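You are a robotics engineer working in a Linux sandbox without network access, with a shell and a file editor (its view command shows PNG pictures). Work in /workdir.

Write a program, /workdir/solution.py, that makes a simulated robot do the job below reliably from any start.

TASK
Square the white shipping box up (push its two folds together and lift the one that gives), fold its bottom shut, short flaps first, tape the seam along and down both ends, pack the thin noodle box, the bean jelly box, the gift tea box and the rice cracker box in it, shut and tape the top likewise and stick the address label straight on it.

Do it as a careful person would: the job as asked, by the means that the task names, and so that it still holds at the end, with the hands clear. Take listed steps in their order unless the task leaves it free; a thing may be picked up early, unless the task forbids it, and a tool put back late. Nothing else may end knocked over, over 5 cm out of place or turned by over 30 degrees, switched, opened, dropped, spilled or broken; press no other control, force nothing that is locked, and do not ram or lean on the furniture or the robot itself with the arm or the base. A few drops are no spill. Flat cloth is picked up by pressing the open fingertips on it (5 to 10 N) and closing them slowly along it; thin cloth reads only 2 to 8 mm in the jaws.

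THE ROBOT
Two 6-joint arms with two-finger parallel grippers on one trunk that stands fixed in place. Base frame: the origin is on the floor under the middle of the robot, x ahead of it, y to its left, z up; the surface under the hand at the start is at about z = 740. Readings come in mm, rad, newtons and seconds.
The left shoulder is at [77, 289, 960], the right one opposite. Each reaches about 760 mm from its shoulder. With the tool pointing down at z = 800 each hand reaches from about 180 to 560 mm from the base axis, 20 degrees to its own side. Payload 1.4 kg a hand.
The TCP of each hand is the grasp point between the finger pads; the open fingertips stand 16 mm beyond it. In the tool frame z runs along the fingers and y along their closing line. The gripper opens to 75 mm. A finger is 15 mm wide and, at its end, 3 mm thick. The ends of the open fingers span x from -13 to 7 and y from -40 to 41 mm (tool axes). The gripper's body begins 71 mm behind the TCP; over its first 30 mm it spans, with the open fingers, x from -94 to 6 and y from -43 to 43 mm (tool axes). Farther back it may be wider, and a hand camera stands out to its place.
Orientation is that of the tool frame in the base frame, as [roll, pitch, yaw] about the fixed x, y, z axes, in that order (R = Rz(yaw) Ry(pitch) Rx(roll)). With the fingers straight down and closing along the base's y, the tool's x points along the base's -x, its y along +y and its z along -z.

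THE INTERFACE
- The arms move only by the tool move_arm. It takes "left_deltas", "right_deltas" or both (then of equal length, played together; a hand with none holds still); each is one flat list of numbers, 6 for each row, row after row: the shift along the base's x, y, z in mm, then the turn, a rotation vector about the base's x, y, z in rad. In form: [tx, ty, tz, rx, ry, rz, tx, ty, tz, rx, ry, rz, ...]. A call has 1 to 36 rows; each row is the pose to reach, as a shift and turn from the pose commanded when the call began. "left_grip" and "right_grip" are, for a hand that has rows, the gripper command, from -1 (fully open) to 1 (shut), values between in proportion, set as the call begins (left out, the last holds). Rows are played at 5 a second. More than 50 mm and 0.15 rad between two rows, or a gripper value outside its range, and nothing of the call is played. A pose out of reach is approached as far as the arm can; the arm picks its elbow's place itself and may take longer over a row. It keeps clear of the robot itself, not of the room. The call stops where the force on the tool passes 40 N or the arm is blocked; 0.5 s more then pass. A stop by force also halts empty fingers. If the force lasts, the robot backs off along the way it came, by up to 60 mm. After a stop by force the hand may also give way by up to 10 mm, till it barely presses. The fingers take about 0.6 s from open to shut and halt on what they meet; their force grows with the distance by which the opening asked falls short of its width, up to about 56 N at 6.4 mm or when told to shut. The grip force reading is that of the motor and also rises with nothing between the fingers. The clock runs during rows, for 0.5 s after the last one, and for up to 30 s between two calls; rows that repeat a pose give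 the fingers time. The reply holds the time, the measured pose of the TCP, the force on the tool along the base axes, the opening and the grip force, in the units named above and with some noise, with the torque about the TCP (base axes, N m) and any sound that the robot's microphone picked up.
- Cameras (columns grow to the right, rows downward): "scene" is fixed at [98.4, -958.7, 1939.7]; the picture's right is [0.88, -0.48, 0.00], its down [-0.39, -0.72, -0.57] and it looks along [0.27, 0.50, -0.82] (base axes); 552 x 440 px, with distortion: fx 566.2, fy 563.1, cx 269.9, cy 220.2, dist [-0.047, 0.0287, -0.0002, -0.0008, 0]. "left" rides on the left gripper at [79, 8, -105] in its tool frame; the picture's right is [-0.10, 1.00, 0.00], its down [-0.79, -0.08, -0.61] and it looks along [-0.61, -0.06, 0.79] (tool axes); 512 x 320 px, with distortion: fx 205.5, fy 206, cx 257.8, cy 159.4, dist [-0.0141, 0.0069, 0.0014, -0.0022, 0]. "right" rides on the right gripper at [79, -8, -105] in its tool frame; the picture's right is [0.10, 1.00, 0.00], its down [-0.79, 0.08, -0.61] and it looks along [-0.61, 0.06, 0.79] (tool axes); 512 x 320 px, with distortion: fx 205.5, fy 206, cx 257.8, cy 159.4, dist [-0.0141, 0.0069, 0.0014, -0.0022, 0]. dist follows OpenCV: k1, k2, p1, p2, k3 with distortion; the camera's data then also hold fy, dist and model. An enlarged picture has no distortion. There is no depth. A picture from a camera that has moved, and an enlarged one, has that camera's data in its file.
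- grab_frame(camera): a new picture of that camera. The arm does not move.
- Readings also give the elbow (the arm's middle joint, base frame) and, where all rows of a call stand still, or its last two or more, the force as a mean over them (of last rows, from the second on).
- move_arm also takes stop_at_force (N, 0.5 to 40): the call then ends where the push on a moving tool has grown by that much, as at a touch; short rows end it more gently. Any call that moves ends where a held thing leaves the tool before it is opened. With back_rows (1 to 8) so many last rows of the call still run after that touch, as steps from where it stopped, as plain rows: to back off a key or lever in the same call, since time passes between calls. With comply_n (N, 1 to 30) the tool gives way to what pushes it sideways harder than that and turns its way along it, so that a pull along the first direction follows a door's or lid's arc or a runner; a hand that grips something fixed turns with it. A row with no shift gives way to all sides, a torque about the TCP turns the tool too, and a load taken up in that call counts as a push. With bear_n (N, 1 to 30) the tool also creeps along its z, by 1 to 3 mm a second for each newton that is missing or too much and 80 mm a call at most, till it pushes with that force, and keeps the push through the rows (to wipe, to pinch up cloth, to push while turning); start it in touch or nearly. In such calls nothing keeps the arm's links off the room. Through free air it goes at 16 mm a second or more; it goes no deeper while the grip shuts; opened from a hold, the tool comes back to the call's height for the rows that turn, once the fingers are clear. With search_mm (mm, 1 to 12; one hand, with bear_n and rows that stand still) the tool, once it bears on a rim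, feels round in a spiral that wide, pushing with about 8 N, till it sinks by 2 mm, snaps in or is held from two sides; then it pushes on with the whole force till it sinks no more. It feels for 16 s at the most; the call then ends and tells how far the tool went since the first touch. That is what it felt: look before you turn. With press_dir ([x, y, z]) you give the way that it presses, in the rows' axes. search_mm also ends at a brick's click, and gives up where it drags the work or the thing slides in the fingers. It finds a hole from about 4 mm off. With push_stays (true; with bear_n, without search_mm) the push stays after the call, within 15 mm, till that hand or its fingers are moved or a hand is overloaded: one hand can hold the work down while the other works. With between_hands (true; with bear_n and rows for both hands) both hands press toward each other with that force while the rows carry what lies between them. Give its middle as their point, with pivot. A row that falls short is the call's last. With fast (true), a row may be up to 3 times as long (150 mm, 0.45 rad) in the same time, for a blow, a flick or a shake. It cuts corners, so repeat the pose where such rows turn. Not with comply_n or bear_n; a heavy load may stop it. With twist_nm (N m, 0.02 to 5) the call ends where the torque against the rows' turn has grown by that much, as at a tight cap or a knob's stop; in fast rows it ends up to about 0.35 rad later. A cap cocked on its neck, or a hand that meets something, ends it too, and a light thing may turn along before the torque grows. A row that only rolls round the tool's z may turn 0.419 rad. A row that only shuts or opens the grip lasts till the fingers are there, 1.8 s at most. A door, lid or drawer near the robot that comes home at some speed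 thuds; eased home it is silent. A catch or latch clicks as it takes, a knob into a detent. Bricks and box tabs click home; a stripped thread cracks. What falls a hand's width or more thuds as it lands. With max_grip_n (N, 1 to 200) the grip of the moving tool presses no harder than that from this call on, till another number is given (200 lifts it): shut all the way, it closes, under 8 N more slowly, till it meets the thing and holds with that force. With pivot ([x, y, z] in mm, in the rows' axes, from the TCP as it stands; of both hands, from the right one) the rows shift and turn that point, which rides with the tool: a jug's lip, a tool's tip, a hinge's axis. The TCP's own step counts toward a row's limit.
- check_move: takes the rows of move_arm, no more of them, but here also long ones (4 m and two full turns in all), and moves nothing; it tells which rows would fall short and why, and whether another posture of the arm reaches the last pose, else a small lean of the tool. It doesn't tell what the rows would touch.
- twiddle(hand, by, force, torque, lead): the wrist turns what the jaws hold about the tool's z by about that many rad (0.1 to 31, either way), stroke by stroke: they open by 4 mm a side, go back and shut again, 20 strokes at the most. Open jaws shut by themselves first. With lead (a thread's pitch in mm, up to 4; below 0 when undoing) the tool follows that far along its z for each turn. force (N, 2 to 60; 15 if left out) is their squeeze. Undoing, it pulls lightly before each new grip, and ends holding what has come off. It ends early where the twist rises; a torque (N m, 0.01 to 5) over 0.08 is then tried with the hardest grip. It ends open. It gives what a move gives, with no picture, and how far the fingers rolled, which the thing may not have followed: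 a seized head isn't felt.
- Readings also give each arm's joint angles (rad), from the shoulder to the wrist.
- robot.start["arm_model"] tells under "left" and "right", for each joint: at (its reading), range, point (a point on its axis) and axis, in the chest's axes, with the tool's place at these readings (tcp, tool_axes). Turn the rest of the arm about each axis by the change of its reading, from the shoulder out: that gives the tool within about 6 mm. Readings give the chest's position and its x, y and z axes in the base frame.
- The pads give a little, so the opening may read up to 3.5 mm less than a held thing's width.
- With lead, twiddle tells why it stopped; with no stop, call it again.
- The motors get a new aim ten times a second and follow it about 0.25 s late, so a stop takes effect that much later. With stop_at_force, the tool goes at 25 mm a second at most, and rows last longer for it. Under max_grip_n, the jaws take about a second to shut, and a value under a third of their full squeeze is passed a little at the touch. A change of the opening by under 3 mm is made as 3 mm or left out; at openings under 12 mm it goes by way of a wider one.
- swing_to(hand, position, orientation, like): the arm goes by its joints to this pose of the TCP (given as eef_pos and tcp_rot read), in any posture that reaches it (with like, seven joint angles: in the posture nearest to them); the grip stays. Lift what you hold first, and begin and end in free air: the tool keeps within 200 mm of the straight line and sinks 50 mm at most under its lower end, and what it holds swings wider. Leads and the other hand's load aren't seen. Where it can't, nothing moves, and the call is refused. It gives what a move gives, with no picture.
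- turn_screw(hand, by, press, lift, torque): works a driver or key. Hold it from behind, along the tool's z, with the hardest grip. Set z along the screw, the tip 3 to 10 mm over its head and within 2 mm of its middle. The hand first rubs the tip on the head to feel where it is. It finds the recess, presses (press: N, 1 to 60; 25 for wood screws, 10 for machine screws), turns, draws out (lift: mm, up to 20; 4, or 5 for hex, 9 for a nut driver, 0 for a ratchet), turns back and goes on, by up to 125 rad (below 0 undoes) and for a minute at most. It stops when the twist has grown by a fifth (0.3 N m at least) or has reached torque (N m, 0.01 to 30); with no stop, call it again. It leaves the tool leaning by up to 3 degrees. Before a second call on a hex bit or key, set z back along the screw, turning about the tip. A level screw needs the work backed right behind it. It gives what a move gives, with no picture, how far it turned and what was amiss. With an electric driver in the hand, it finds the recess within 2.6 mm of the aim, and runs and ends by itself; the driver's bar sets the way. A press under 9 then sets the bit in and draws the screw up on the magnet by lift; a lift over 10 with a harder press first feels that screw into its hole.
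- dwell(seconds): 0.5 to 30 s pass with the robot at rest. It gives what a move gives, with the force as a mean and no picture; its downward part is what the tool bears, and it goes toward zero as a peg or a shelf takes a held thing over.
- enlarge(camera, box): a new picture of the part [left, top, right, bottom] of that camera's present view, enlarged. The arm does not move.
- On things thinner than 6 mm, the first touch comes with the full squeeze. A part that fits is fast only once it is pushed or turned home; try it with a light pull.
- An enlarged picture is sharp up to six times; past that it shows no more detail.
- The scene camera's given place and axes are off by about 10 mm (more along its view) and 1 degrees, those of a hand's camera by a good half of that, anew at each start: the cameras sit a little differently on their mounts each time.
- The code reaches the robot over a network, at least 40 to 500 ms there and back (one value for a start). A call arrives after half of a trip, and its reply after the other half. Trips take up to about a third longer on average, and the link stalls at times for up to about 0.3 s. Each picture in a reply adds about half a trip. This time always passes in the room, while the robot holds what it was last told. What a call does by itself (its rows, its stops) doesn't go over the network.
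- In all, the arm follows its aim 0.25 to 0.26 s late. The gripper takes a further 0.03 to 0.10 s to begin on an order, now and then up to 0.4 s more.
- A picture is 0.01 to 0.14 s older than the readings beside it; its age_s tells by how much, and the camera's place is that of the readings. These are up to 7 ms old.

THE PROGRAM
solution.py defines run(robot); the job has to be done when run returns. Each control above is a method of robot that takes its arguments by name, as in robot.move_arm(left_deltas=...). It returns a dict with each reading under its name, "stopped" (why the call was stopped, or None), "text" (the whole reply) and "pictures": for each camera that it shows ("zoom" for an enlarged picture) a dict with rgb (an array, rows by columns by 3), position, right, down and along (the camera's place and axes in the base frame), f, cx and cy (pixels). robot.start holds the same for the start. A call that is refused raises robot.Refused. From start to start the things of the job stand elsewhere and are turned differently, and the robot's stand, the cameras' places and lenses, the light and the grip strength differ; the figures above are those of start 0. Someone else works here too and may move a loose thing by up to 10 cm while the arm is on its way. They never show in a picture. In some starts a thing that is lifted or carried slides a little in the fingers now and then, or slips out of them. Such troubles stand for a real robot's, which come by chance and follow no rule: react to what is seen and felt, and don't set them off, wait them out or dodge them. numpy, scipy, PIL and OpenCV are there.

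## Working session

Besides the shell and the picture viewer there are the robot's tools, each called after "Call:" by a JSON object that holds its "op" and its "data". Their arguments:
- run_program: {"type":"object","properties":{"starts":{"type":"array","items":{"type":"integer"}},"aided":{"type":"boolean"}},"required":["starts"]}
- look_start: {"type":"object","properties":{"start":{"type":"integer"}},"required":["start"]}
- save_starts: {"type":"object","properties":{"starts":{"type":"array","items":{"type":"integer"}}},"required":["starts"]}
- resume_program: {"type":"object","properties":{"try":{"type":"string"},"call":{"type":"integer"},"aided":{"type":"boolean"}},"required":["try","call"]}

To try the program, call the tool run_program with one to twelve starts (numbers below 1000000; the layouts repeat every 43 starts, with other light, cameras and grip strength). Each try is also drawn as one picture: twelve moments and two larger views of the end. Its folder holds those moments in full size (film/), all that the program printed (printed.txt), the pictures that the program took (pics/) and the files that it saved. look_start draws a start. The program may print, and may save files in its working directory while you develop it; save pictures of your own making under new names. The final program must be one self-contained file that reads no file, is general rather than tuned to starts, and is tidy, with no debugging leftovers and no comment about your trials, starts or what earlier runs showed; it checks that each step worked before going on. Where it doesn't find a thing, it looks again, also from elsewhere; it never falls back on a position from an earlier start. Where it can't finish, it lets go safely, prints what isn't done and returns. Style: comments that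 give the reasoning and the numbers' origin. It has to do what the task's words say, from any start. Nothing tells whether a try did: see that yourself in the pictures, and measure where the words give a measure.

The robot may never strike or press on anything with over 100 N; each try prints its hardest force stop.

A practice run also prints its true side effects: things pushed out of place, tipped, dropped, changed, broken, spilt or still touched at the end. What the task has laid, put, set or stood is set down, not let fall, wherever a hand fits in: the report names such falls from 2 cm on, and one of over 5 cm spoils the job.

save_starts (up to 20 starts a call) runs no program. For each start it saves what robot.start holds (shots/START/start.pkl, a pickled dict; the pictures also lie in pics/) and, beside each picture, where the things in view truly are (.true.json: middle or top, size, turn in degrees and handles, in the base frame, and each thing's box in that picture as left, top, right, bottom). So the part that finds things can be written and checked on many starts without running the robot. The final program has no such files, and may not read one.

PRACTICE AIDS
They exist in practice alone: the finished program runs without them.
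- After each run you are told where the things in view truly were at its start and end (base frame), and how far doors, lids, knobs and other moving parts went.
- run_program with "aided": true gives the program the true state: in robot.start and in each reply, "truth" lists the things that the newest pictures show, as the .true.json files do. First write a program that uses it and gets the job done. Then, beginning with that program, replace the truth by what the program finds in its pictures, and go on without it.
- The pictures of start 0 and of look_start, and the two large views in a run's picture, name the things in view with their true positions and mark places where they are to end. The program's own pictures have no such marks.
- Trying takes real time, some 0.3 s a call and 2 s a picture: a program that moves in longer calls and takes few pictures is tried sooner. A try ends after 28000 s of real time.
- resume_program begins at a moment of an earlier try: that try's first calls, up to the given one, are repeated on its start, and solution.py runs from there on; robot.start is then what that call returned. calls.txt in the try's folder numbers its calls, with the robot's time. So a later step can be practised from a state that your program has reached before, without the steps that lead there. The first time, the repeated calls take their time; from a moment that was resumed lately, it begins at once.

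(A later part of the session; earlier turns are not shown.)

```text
start 97: the program ran to its end; ended at 1354 s after 722 calls; force stops 0; side effects: none; picture: runs/091_start97/film.png
truly, at the start (base frame, mm): white shipping box middle [307.0, -112.0, 742.0], turned -90.0 degrees; thin noodle box middle [395.0, 262.0, 754.0], turned -92.0 degrees; white shipping box inside top [263.0, -112.0, 828.0], turned -90.0 degrees; bean jelly box middle [299.0, 49.0, 755.0], turned -3.0 degrees; gift tea box middle [325.0, 127.0, 760.0], turned -168.0 degrees; rice cracker box middle [238.0, 310.0, 760.0], turned 134.0 degrees; address label middle [513.0, 44.0, 815.0], turned -78.0 degrees; white shipping box left wall middle [307.0, -77.0, 749.0], turned to 2.0 degrees (shut 90.0, open 0.0); white shipping box left top flap middle [397.0, -77.0, 749.0], turned to 0.0 degrees (shut 90.0, open 0.0); white shipping box left bottom flap middle [217.0, -77.0, 749.0], turned to 0.0 degrees (shut 90.0, open 0.0); white shipping box front top flap middle [401.0, -112.0, 742.0], turned to 0.0 degrees (shut 90.0, open 0.0); white shipping box front bottom flap middle [213.0, -112.0, 742.0], turned to 0.0 degrees (shut 90.0, open 0.0); white shipping box back wall middle [308.0, -282.0, 752.0], turned to 178.0 degrees (shut 90.0, open 0.0); white shipping box back top flap middle [401.0, -282.0, 752.0], turned to 0.0 degrees (shut 90.0, open 0.0); white shipping box back bottom flap middle [214.0, -282.0, 752.0], turned to 0.0 degrees (shut 90.0, open 0.0); white shipping box right wall middle [308.0, -317.0, 745.0], turned to 2.0 degrees (shut 90.0, open 0.0)
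truly, at the end (base frame, mm): white shipping box middle [408.0, -356.0, 792.0], turned 175.0 degrees; address label middle [419.0, -229.0, 845.0], turned -95.0 degrees; blue tape gun middle [446.0, -568.0, 769.0], turned 0.0 degrees; white shipping box front top flap middle [411.0, -313.0, 843.0], turned to 90.1 degrees (shut 90.0, open 0.0); white shipping box right top flap middle [336.0, -262.0, 839.0], turned to 89.9 degrees (shut 90.0, open 0.0); white shipping box left top flap middle [493.0, -276.0, 839.0], turned to 89.9 degrees (shut 90.0, open 0.0); white shipping box back top flap middle [418.0, -226.0, 843.0], turned to 90.1 degrees (shut 90.0, open 0.0); white shipping box front bottom flap middle [411.0, -313.0, 742.0], turned to 90.0 degrees (shut 90.0, open 0.0); white shipping box right wall middle [293.0, -259.0, 792.0], turned to 89.5 degrees (shut 90.0, open 0.0); white shipping box left wall middle [536.0, -280.0, 792.0], turned to 89.5 degrees (shut 90.0, open 0.0); white shipping box back wall middle [422.0, -183.0, 792.0], turned to 90.5 degrees (shut 90.0, open 0.0)
truly, parts that move: white shipping box left wall turns from 90 (shut) to 0 (open) degrees: 2 at the start, 2 to 135 on the way, 89.5 at the end; white shipping box left top flap turns from 90 (shut) to 0 (open) degrees: 0 at the start, 0 to 104 on the way, 89.9 at the end; white shipping box left bottom flap turns from 90 (shut) to 0 (open) degrees: 0 at the start, 0 to 96 on the way, 89.7 at the end; white shipping box front top flap turns from 90 (shut) to 0 (open) degrees: 0 at the start, -0.6 to 90.3 on the way, 90.1 at the end; white shipping box front bottom flap turns from 90 (shut) to 0 (open) degrees: 0 at the start, -0.6 to 90.3 on the way, 90 at the end; white shipping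 box back wall turns from 90 (shut) to 0 (open) degrees: 178 at the start, 45 to 178 on the way, 90.5 at the end; white shipping box back top flap turns from 90 (shut) to 0 (open) degrees: 0 at the start, -0.4 to 90.3 on the way, 90.1 at the end; white shipping box back bottom flap turns from 90 (shut) to 0 (open) degrees: 0 at the start, 0 to 90.3 on the way, 90 at the end

start 98: the program ran to its end; ended at 1791 s after 775 calls; force stops 0; side effects: none; picture: runs/091_start98/film.png
truly, at the start (base frame, mm): white shipping box middle [405.0, -116.0, 742.0], turned -90.0 degrees; thin noodle box middle [509.0, 268.0, 754.0], turned -21.0 degrees; white shipping box inside top [361.0, -117.0, 828.0], turned -90.0 degrees; bean jelly box middle [321.0, 53.0, 755.0], turned 8.0 degrees; gift tea box middle [362.0, 197.0, 760.0], turned 124.0 degrees; rice cracker box middle [297.0, 309.0, 760.0], turned -16.0 degrees; address label middle [497.0, 94.0, 815.0], turned -77.0 degrees; white shipping box left bottom flap middle [315.0, -82.0, 749.0], turned to 0.0 degrees (shut 90.0, open 0.0); white shipping box front bottom flap middle [311.0, -117.0, 742.0], turned to 0.0 degrees (shut 90.0, open 0.0); white shipping box left wall middle [405.0, -81.0, 749.0], turned to 2.0 degrees (shut 90.0, open 0.0); white shipping box back bottom flap middle [312.0, -287.0, 752.0], turned to 0.0 degrees (shut 90.0, open 0.0); white shipping box left top flap middle [495.0, -80.0, 749.0], turned to 0.0 degrees (shut 90.0, open 0.0); white shipping box back wall middle [406.0, -286.0, 752.0], turned to 178.0 degrees (shut 90.0, open 0.0); white shipping box front top flap middle [499.0, -116.0, 742.0], turned to 0.0 degrees (shut 90.0, open 0.0);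 white shipping box right bottom flap middle [317.0, -322.0, 745.0], turned to -0.0 degrees (shut 90.0, open 0.0); label feeder middle [523.0, 99.0, 777.0], turned -77.0 degrees
truly, at the end (base frame, mm): white shipping box middle [390.0, -326.0, 792.0], turned 175.0 degrees; address label middle [399.0, -198.0, 845.0], turned -95.0 degrees; blue tape gun middle [451.0, -537.0, 769.0], turned 9.0 degrees; white shipping box front top flap middle [394.0, -283.0, 843.0], turned to 90.1 degrees (shut 90.0, open 0.0); white shipping box right top flap middle [319.0, -233.0, 839.0], turned to 89.9 degrees (shut 90.0, open 0.0); white shipping box left top flap middle [476.0, -247.0, 839.0], turned to 89.9 degrees (shut 90.0, open 0.0); white shipping box front bottom flap middle [394.0, -283.0, 742.0], turned to 90.0 degrees (shut 90.0, open 0.0); white shipping box right wall middle [276.0, -229.0, 792.0], turned to 89.8 degrees (shut 90.0, open 0.0); white shipping box back top flap middle [401.0, -196.0, 843.0], turned to 90.1 degrees (shut 90.0, open 0.0); white shipping box left wall middle [519.0, -251.0, 792.0], turned to 89.8 degrees (shut 90.0, open 0.0)
truly, parts that move: white shipping box left bottom flap turns from 90 (shut) to 0 (open) degrees: 0 at the start, 0 to 105.2 on the way, 89.7 at the end; white shipping box front bottom flap turns from 90 (shut) to 0 (open) degrees: 0 at the start, -0.5 to 90.3 on the way, 90 at the end; white shipping box left wall turns from 90 (shut) to 0 (open) degrees: 2 at the start, 2 to 135 on the way, 89.8 at the end; white shipping box back bottom flap turns from 90 (shut) to 0 (open) degrees: 0 at the start, 0 to 90.3 on the way, 90 at the end; white shipping box left top flap turns from 90 (shut) to 0 (open)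 degrees: 0 at the start, 0 to 104.1 on the way, 89.9 at the end; white shipping box back wall turns from 90 (shut) to 0 (open) degrees: 178 at the start, 45 to 178 on the way, 90.2 at the end; white shipping box front top flap turns from 90 (shut) to 0 (open) degrees: 0 at the start, -1.5 to 90.3 on the way, 90.1 at the end; white shipping box right bottom flap turns from 90 (shut) to 0 (open) degrees: -0 at the start, -0.6 to 103.4 on the way, 89.7 at the end

start 100: the program ran to its end; ended at 1610 s after 809 calls; force stops 0; side effects: none; picture: runs/091_start100/film.png
truly, at the start (base frame, mm): thin noodle box middle [431.0, 194.0, 754.0], turned -46.0 degrees; white shipping box inside top [429.0, -257.0, 828.0], turned -73.0 degrees; bean jelly box middle [429.0, -35.0, 755.0], turned 17.0 degrees; gift tea box middle [476.0, 62.0, 760.0], turned 159.0 degrees; rice cracker box middle [596.0, 232.0, 760.0], turned -65.0 degrees; address label middle [678.0, -18.0, 815.0], turned -63.0 degrees; white shipping box left bottom flap middle [376.0, -237.0, 749.0], turned to 0.0 degrees (shut 90.0, open 0.0); white shipping box front bottom flap middle [382.0, -272.0, 742.0], turned to 0.0 degrees (shut 90.0, open 0.0); white shipping box left wall middle [461.0, -211.0, 749.0], turned to 2.0 degrees (shut 90.0, open 0.0); white shipping box left top flap middle [547.0, -184.0, 749.0], turned to 0.0 degrees (shut 90.0, open 0.0); white shipping box front top flap middle [562.0, -216.0, 742.0], turned to 0.0 degrees (shut 90.0, open 0.0); white shipping box back bottom flap middle [433.0, -434.0, 752.0], turned to 0.0 degrees (shut 90.0, open 0.0); white shipping box back wall middle [522.0, -406.0, 752.0], turned to 178.0 degrees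 (shut 90.0, open 0.0); white shipping box back top flap middle [612.0, -378.0, 752.0], turned to 0.0 degrees (shut 90.0, open 0.0); label feeder middle [701.0, -6.0, 777.0], turned -63.0 degrees
truly, at the end (base frame, mm): white shipping box middle [433.0, -332.0, 792.0], turned 174.0 degrees; address label middle [453.0, -204.0, 845.0], turned -96.0 degrees; white shipping box front top flap middle [437.0, -289.0, 843.0], turned to 90.1 degrees (shut 90.0, open 0.0); blue tape gun middle [529.0, -676.0, 769.0], turned 2.0 degrees; white shipping box right top flap middle [364.0, -238.0, 839.0], turned to 89.9 degrees (shut 90.0, open 0.0); white shipping box left top flap middle [520.0, -254.0, 839.0], turned to 89.9 degrees (shut 90.0, open 0.0); white shipping box right wall middle [321.0, -233.0, 792.0], turned to 89.9 degrees (shut 90.0, open 0.0); white shipping box front bottom flap middle [437.0, -289.0, 742.0], turned to 90.0 degrees (shut 90.0, open 0.0); white shipping box back top flap middle [446.0, -203.0, 843.0], turned to 90.1 degrees (shut 90.0, open 0.0); white shipping box left wall middle [563.0, -259.0, 792.0], turned to 89.9 degrees (shut 90.0, open 0.0)
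truly, parts that move: white shipping box left bottom flap turns from 90 (shut) to 0 (open) degrees: 0 at the start, 0 to 101.9 on the way, 89.7 at the end; white shipping box front bottom flap turns from 90 (shut) to 0 (open) degrees: 0 at the start, -0.9 to 90.3 on the way, 90 at the end; white shipping box left wall turns from 90 (shut) to 0 (open) degrees: 2 at the start, 2 to 135 on the way, 89.9 at the end; white shipping box left top flap turns from 90 (shut) to 0 (open) degrees: 0 at the start, 0 to 104.1 on the way, 89.9 at the end; white shipping box front top flap turns from 90 (shut) to 0 (open) degrees: 0 at the start, -0.6 to 90.3 on the way, 90.1 at the end; white shipping box back bottom flap turns from 90 (shut) to 0 (open) degrees: 0 at the start, -0.2 to 90.3 on the way, 90 at the end; white shipping box back wall turns from 90 (shut) to 0 (open) degrees: 178 at the start, 45 to 178 on the way, 90.1 at the end; white shipping box back top flap turns from 90 (shut) to 0 (open) degrees: 0 at the start, 0 to 90.3 on the way, 90.1 at the end

start 102: the program ran to its end; ended at 1507 s after 817 calls; force stops 0; side effects: none; picture: runs/091_start102/film.png
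truly, at the start (base frame, mm): white shipping box middle [476.0, -47.0, 742.0], turned -89.0 degrees; thin noodle box middle [470.0, 366.0, 754.0], turned -1.0 degrees; white shipping box inside top [432.0, -48.0, 828.0], turned -89.0 degrees; bean jelly box middle [503.0, 143.0, 755.0], turned -2.0 degrees; gift tea box middle [548.0, 232.0, 760.0], turned 93.0 degrees; rice cracker box middle [623.0, 327.0, 760.0], turned -177.0 degrees; address label middle [651.0, 160.0, 815.0], turned -109.0 degrees; white shipping box front bottom flap middle [382.0, -49.0, 742.0], turned to 0.0 degrees (shut 90.0, open 0.0); white shipping box left bottom flap middle [385.0, -14.0, 749.0], turned to 0.0 degrees (shut 90.0, open 0.0); white shipping box back bottom flap middle [387.0, -219.0, 752.0], turned to 0.0 degrees (shut 90.0, open 0.0); white shipping box left wall middle [475.0, -12.0, 749.0], turned to 2.0 degrees (shut 90.0, open 0.0); white shipping box right bottom flap middle [391.0, -254.0, 745.0], turned to -0.0 degrees (shut 90.0, open 0.0); white shipping box back wall middle [480.0, -217.0, 752.0], turned to 178.0 degrees (shut 90.0, open 0.0); white shipping box right wall middle [481.0, -252.0, 745.0], turned to 2.0 degrees (shut 90.0, open 0.0); white shipping box left top flap middle [565.0, -9.0, 749.0], turned to 0.0 degrees (shut 90.0, open 0.0); white shipping box front top flap middle [570.0, -44.0, 742.0], turned to 0.0 degrees (shut 90.0, open 0.0)
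truly, at the end (base frame, mm): white shipping box middle [435.0, -309.0, 792.0], turned 176.0 degrees; address label middle [444.0, -182.0, 845.0], turned -93.0 degrees; blue tape gun middle [515.0, -541.0, 769.0], turned -5.0 degrees; white shipping box front top flap middle [438.0, -266.0, 843.0], turned to 90.1 degrees (shut 90.0, open 0.0); white shipping box right top flap middle [362.0, -217.0, 839.0], turned to 89.8 degrees (shut 90.0, open 0.0); white shipping box left top flap middle [519.0, -228.0, 839.0], turned to 89.8 degrees (shut 90.0, open 0.0); white shipping box right wall middle [319.0, -214.0, 792.0], turned to 89.7 degrees (shut 90.0, open 0.0); white shipping box front bottom flap middle [438.0, -266.0, 742.0], turned to 90.0 degrees (shut 90.0, open 0.0); white shipping box back top flap middle [443.0, -179.0, 843.0], turned to 90.1 degrees (shut 90.0, open 0.0)
truly, parts that move: white shipping box front bottom flap turns from 90 (shut) to 0 (open) degrees: 0 at the start, 0 to 90.3 on the way, 90 at the end; white shipping box left bottom flap turns from 90 (shut) to 0 (open) degrees: 0 at the start, 0 to 97.7 on the way, 89.7 at the end; white shipping box back bottom flap turns from 90 (shut) to 0 (open) degrees: 0 at the start, 0 to 90.3 on the way, 90 at the end; white shipping box left wall turns from 90 (shut) to 0 (open) degrees: 2 at the start, 2 to 135 on the way, 89.7 at the end; white shipping box right bottom flap turns from 90 (shut) to 0 (open) degrees: -0 at the start, -0 to 106 on the way, 89.7 at the end; white shipping box back wall turns from 90 (shut) to 0 (open) degrees: 178 at the start, 45 to 178 on the way, 90.3 at the end; white shipping box right wall turns from 90 (shut) to 0 (open) degrees: 2 at the start, 2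 to 135 on the way, 89.7 at the end; white shipping box left top flap turns from 90 (shut) to 0 (open) degrees: 0 at the start, 0 to 104 on the way, 89.8 at the end

start 103: the program ran to its end; ended at 1383 s after 743 calls; force stops 0; side effects: none; picture: runs/091_start103/film.png
truly, at the start (base frame, mm): white shipping box middle [440.0, -165.0, 742.0], turned -90.0 degrees; thin noodle box middle [478.0, 221.0, 754.0], turned 88.0 degrees; white shipping box inside top [395.0, -165.0, 828.0], turned -90.0 degrees; bean jelly box middle [385.0, 20.0, 755.0], turned 2.0 degrees; gift tea box middle [370.0, 98.0, 760.0], turned -2.0 degrees; rice cracker box middle [363.0, 246.0, 760.0], turned -54.0 degrees; address label middle [575.0, 50.0, 815.0], turned -90.0 degrees; white shipping box left bottom flap middle [350.0, -130.0, 749.0], turned to 0.0 degrees (shut 90.0, open 0.0); white shipping box front bottom flap middle [346.0, -165.0, 742.0], turned to 0.0 degrees (shut 90.0, open 0.0); white shipping box left wall middle [440.0, -130.0, 749.0], turned to 2.0 degrees (shut 90.0, open 0.0); white shipping box back bottom flap middle [346.0, -335.0, 752.0], turned to 0.0 degrees (shut 90.0, open 0.0); white shipping box left top flap middle [530.0, -130.0, 749.0], turned to 0.0 degrees (shut 90.0, open 0.0); label feeder middle [601.0, 50.0, 777.0], turned -90.0 degrees; white shipping box front top flap middle [534.0, -165.0, 742.0], turned to 0.0 degrees (shut 90.0, open 0.0); white shipping box back wall middle [440.0, -335.0, 752.0], turned to 178.0 degrees (shut 90.0, open 0.0); white shipping box right bottom flap middle [350.0, -370.0, 745.0], turned to -0.0 degrees (shut 90.0, open 0.0)
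truly, at the end (base frame, mm): white shipping box middle [393.0, -321.0, 792.0], turned 176.0 degrees; address label middle [403.0, -192.0, 845.0], turned -94.0 degrees; blue tape gun middle [474.0, -595.0, 769.0], turned 10.0 degrees; white shipping box front top flap middle [396.0, -278.0, 843.0], turned to 90.1 degrees (shut 90.0, open 0.0); white shipping box right top flap middle [320.0, -229.0, 839.0], turned to 89.8 degrees (shut 90.0, open 0.0); white shipping box left top flap middle [477.0, -241.0, 839.0], turned to 89.8 degrees (shut 90.0, open 0.0); white shipping box front bottom flap middle [396.0, -278.0, 742.0], turned to 90.0 degrees (shut 90.0, open 0.0); white shipping box right wall middle [277.0, -225.0, 792.0], turned to 89.8 degrees (shut 90.0, open 0.0); white shipping box back top flap middle [402.0, -191.0, 843.0], turned to 90.1 degrees (shut 90.0, open 0.0)
truly, parts that move: white shipping box left bottom flap turns from 90 (shut) to 0 (open) degrees: 0 at the start, 0 to 95.4 on the way, 89.7 at the end; white shipping box front bottom flap turns from 90 (shut) to 0 (open) degrees: 0 at the start, -0.4 to 90.3 on the way, 90 at the end; white shipping box left wall turns from 90 (shut) to 0 (open) degrees: 2 at the start, 2 to 135 on the way, 89.8 at the end; white shipping box back bottom flap turns from 90 (shut) to 0 (open) degrees: 0 at the start, -0.3 to 90.3 on the way, 90 at the end; white shipping box left top flap turns from 90 (shut) to 0 (open) degrees: 0 at the start, 0 to 104 on the way, 89.8 at the end; white shipping box front top flap turns from 90 (shut) to 0 (open) degrees: 0 at the start, -0.6 to 90.3 on the way, 90.1 at the end; white shipping box back wall turns from 90 (shut) to 0 (open) degrees: 178 at the start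, 45 to 178 on the way, 90.2 at the end; white shipping box right bottom flap turns from 90 (shut) to 0 (open) degrees: -0 at the start, -0 to 107.7 on the way, 89.7 at the end

start 104: the program ran to its end; ended at 4044 s after 2270 calls; force stops 0; side effects: none; picture: runs/091_start104/film.png
truly, at the start (base frame, mm): white shipping box middle [419.0, -82.0, 742.0], turned -101.0 degrees; thin noodle box middle [472.0, 221.0, 754.0], turned -5.0 degrees; white shipping box inside top [375.0, -74.0, 828.0], turned -101.0 degrees; bean jelly box middle [417.0, 124.0, 755.0], turned -26.0 degrees; gift tea box middle [291.0, 204.0, 760.0], turned -107.0 degrees; rice cracker box middle [422.0, 320.0, 760.0], turned -172.0 degrees; address label middle [561.0, 116.0, 815.0], turned -90.0 degrees; white shipping box front bottom flap middle [327.0, -64.0, 742.0], turned to 0.0 degrees (shut 90.0, open 0.0); white shipping box left bottom flap middle [337.0, -31.0, 749.0], turned to 0.0 degrees (shut 90.0, open 0.0); white shipping box back bottom flap middle [295.0, -231.0, 752.0], turned to 0.0 degrees (shut 90.0, open 0.0); white shipping box left wall middle [425.0, -47.0, 749.0], turned to 2.0 degrees (shut 90.0, open 0.0); white shipping box back wall middle [387.0, -249.0, 752.0], turned to 178.0 degrees (shut 90.0, open 0.0); white shipping box right bottom flap middle [292.0, -266.0, 745.0], turned to -0.0 degrees (shut 90.0, open 0.0); white shipping box right wall middle [380.0, -283.0, 745.0], turned to 2.0 degrees (shut 90.0, open 0.0); white shipping box front top flap middle [511.0, -100.0, 742.0], turned to 0.0 degrees (shut 90.0, open 0.0); white shipping box left top flap middle [514.0, -64.0, 749.0], turned to 0.0 degrees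 (shut 90.0, open 0.0)
truly, at the end (base frame, mm): white shipping box middle [316.0, -230.0, 792.0], turned 90.0 degrees; white shipping box inside top [403.0, -230.0, 748.0], turned 90.0 degrees; bean jelly box middle [412.0, -75.0, 755.0], turned -3.0 degrees; gift tea box middle [373.0, -228.0, 767.0], turned -90.0 degrees; rice cracker box middle [435.0, -228.0, 795.0], turned -90.0 degrees; address label middle [561.0, 116.0, 815.0], turned -90.0 degrees; white shipping box left top flap middle [403.0, -351.0, 882.0], turned to 1.2 degrees (shut 90.0, open 0.0); blue tape gun middle [321.0, -690.0, 769.0], turned 6.0 degrees; white shipping box left wall middle [403.0, -352.0, 792.0], turned to 89.7 degrees (shut 90.0, open 0.0); white shipping box front top flap middle [317.0, -230.0, 886.0], turned to 1.0 degrees (shut 90.0, open 0.0); white shipping box back top flap middle [490.0, -230.0, 886.0], turned to -0.1 degrees (shut 90.0, open 0.0); white shipping box back wall middle [490.0, -230.0, 792.0], turned to 90.3 degrees (shut 90.0, open 0.0)
truly, parts that move: white shipping box front bottom flap turns from 90 (shut) to 0 (open) degrees: 0 at the start, 0 to 90.3 on the way, 90.2 at the end; white shipping box left bottom flap turns from 90 (shut) to 0 (open) degrees: 0 at the start, 0 to 105.7 on the way, 89.9 at the end; white shipping box back bottom flap turns from 90 (shut) to 0 (open) degrees: 0 at the start, 0 to 90.3 on the way, 90.2 at the end; white shipping box left wall turns from 90 (shut) to 0 (open) degrees: 2 at the start, 2 to 135 on the way, 89.7 at the end; white shipping box back wall turns from 90 (shut) to 0 (open) degrees: 178 at the start, 45 to 178 on the way, 90.3 at the end; white shipping box right bottom flap turns from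 90 (shut) to 0 (open) degrees: -0 at the start, -0 to 104.5 on the way, 89.9 at the end; white shipping box right wall turns from 90 (shut) to 0 (open) degrees: 2 at the start, 2 to 135 on the way, 89.7 at the end; white shipping box front top flap turns from 90 (shut) to 0 (open) degrees: 0 at the start, -1.1 to 1 on the way, 1 at the end
Trouble with packing: the hands do not get at the bean jelly box
Trouble with packing: the hands do not get at the bean jelly box
Trouble with packing: the hands do not get at the bean jelly box
Trouble with packing: the hands do not get at the bean jelly box
```

```bash
cd /workdir
grep -a -A22 'FAILED' runs/091_start90/log.txt | grep -a -v -E ' box$|ang ' | cut -c1-220 | head -24; echo; grep -a -h 'last look' runs/091_start*/log.txt | cut -c1-120 | awk 'NR%6==0'
```

```text
FAILED Trouble('stopped in row 7 (right hand): the held thing left the tool; the commanded pose is now the measured one') attempt:414 <lambda>:400 tape:308 fetch_gun:212 move:361 play:291 break_off:304
[204 422s] end
[226 460s]    find the tape gun (array([ 293.3, -762. ,   -3.7,    0. ]), 42, 95, 13)
[229 468s]    find the tape gun (array([ 288. , -770.7,   25.1,    0. ]), 10, 16, 5)
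[242 491s]    find the tape gun (array([ 283. , -764.3,   14.5,    0. ]), 43, 92, 14)
FAILED Trouble('the tape gun is not to be seen') attempt:414 <lambda>:400 tape:297 shift_gun:221 find_gun:131 find:114
[242 491s] end
[257 518s]    find the tape gun (array([ 282.3, -765.4,   15.7,    0. ]), 41, 90, 12)
[260 527s]    find the tape gun (array([ 290.1, -773.2,   32.6,    0. ]), 12, 15, 7)
[273 550s]    find the tape gun (array([ 294.1, -762.5,   -2.7,    0. ]), 46, 103, 14)
FAILED Trouble('the tape gun is not to be seen') attempt:414 <lambda>:400 tape:297 shift_gun:221 find_gun:131 find:114
[273 550s] end
[288 578s]    find the tape gun (array([ 293.4, -762.8,   -3. ,    0. ]), 45, 99, 14)
[291 586s]    find the tape gun (array([ 287.2, -768.9,   16.2,    0. ]), 12, 17, 7)
[304 609s]    find the tape gun (array([ 293.2, -762. ,  355.8,    0. ]), 43, 98, 13)
FAILED Trouble('the tape gun is not to be seen') attempt:414 <lambda>:400 tape:297 shift_gun:221 find_gun:131 find:114
[304 609s] end
GAVE UP

[796 1590s]    last look [2.  2.5 0.9] 28 42 [2.  2.5 0.9] 0
[804 1488s]    last look [1.8 0.2 0. ] 33 39 [1.8 0.3 0. ] 1
[731 1365s]    last look [2.1 1.3 0.6] 32 47 [2.1 1.3 0.6] 0
[247 521s]    last look [0.3 0.1 0.3] 24 41 [0.3 0.1 0.3] 0
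[186 346s]    last look [-0.8 -0.8  1.1] 28 47 [-0.8 -0.8  1.1] 0
[201 415s]    last look [0.  0.8 0.4] 23 42 [0.  0.8 0.4] 0
[788 1486s]    last look [4.5 2.7 0.7] 28 43 [7.2 3.  0.8] 2
[805 1527s]    last look [-0.1  0.9  0.4] 23 39 [-0.3  1.1  0.6] 1
[253 509s]    last look [0.4 0.1 0.5] 25 45 [0.4 0.1 0.5] 0
[261 645s]    last look [ 0.5 -0.2  0.8] 25 45 [ 0.5 -0.2  0.8] 0
```

```bash
cd /workdir && for s in 96 104; do echo == $s; grep -a -A400 '== 8 packing' runs/091_start$s/log.txt | grep -a -E 'put_in|hand_on|tug|draw_near|MOVED|gripped|FAILED' | sed 's/np.float64//g' | cut -c1-170 | head -24; done
```

```text
== 96
[353 761s] hand_on thin noodle box (-1, (0.0), (-0.0), (0.0), (0.0)) [ 340.  -45. -180.]
[362 778s] gripped thin noodle box 47.4 48.0
[375 798s] put_in thin noodle box (-1, (0.0), (-0.0), (0.0), (0.0))
[384 815s] gripped thin noodle box 47.4 48.0
[405 844s] put_in bean jelly box (1, (0.0), (0.0), (0.0), (-12.0))
[414 861s] gripped bean jelly box 39.4 40.0
[433 888s] hand_on gift tea box (-1, (0.0), (-0.0), (0.0), (0.0)) [ 360.   -5. -180.]
[442 903s] gripped gift tea box 51.5 52.0
[456 923s] put_in gift tea box (-1, (0.0), (-0.0), (0.0), (0.0))
[476 958s] hand_on rice cracker box (1, (-12.0), (-0.0), (-0.0), (0.0)) [320.  -5.   0.]
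[484 974s] gripped rice cracker box 51.5 54.0
[497 992s] put_in rice cracker box (1, (0.0), (0.0), (0.0), (0.0))
[508 1012s] gripped rice cracker box 51.5 54.0
[526 1036s] draw_near gift tea box
[545 1071s] draw_near gift tea box
[564 1106s] draw_near gift tea box
[583 1141s] draw_near gift tea box
[602 1177s] draw_near gift tea box
[621 1212s] draw_near gift tea box
[640 1247s] draw_near gift tea box
[659 1283s] draw_near gift tea box
[678 1318s] draw_near gift tea box
[697 1354s] draw_near gift tea box
[716 1389s] draw_near gift tea box
== 104
[343 713s]    MOVED [('rice cracker box', array([420.7, 315.5,   1.5]), array([419.1, 321.9,   7. ]))]
[346 713s] hand_on thin noodle box (1, (24.0), (-0.0), (-0.0), (0.0)) [380.  15.   0.]
[356 731s] gripped thin noodle box 47.3 48.0
[372 751s] put_in thin noodle box (1, (0.0), (0.0), (0.0), (0.0))
[381 767s] gripped thin noodle box 47.3 48.0
[400 792s] hand_on bean jelly box (-1, (12.0), (0.0), (-0.0), (0.0)) [ 380.   15. -180.]
[409 806s] gripped bean jelly box 39.4 40.0
[425 826s] put_in bean jelly box (-1, (0.0), (-0.0), (0.0), (0.0))
[442 858s]    MOVED [('bean jelly box', array([400.1, -56.6,  -2.8]), array([402.5, -72.1,  -3.3]))]
[445 858s] hand_on gift tea box (-1, (0.0), (-0.0), (0.0), (0.0)) [ 380.   15. -180.]
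[452 874s] gripped gift tea box 51.5 52.0
[468 896s] put_in gift tea box (-1, (0.0), (-0.0), (0.0), (0.0))
[477 912s] gripped gift tea box 51.7 52.0
[498 941s] hand_on rice cracker box (1, (0.0), (-0.0), (-0.0), (0.0)) [380.  15.   0.]
[509 957s] gripped rice cracker box 51.8 54.0
[523 976s] put_in rice cracker box (1, (0.0), (0.0), (0.0), (0.0))
[534 994s] gripped rice cracker box 52.0 54.0
[553 1018s] draw_near bean jelly box
[572 1050s] draw_near bean jelly box
[591 1084s] draw_near bean jelly box
[610 1117s] draw_near bean jelly box
[629 1151s] draw_near bean jelly box
[648 1185s] draw_near bean jelly box
[667 1219s] draw_near bean jelly box
```

```bash
cd /workdir && ls && wc -l src/*.py
```

```text
__pycache__
arms.py
build.py
cal0.pkl
cal1.pkl
cal7.pkl
calib.py
calib2.py
calib3.py
col.py
core_old.py
core_v1.py
d.sh
design.py
design2.py
dev.py
dev2.py
dry.py
dry2.py
dv.py
ed.py
edge.py
gr2.py
gun.py
gunreach.py
job.py
job2.py
kin.py
label_try.py
layouts.py
lg.sh
mkcal.py
mont.py
off.py
ofl.py
pack.py
pick.py
pics
r.sh
reach.py
rect.py
runs
shots
shut.py
solution.py
src
src_072
src_073
src_080
src_081
src_088
src_091
st.py
start0
surv.py
t1.py
t2.py
t3.py
t30.py
t31.py
t32.py
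t33.py
t34.py
t35.py
t36.py
t4.py
t5.py
t6.py
t7.py
t8.py
top.py
tum.py
v
wrap.py
   394 src/core.py
   438 src/steps1.py
   332 src/steps2.py
   437 src/steps3.py
   189 src/survey.py
   363 src/vision.py
  2153 total
```

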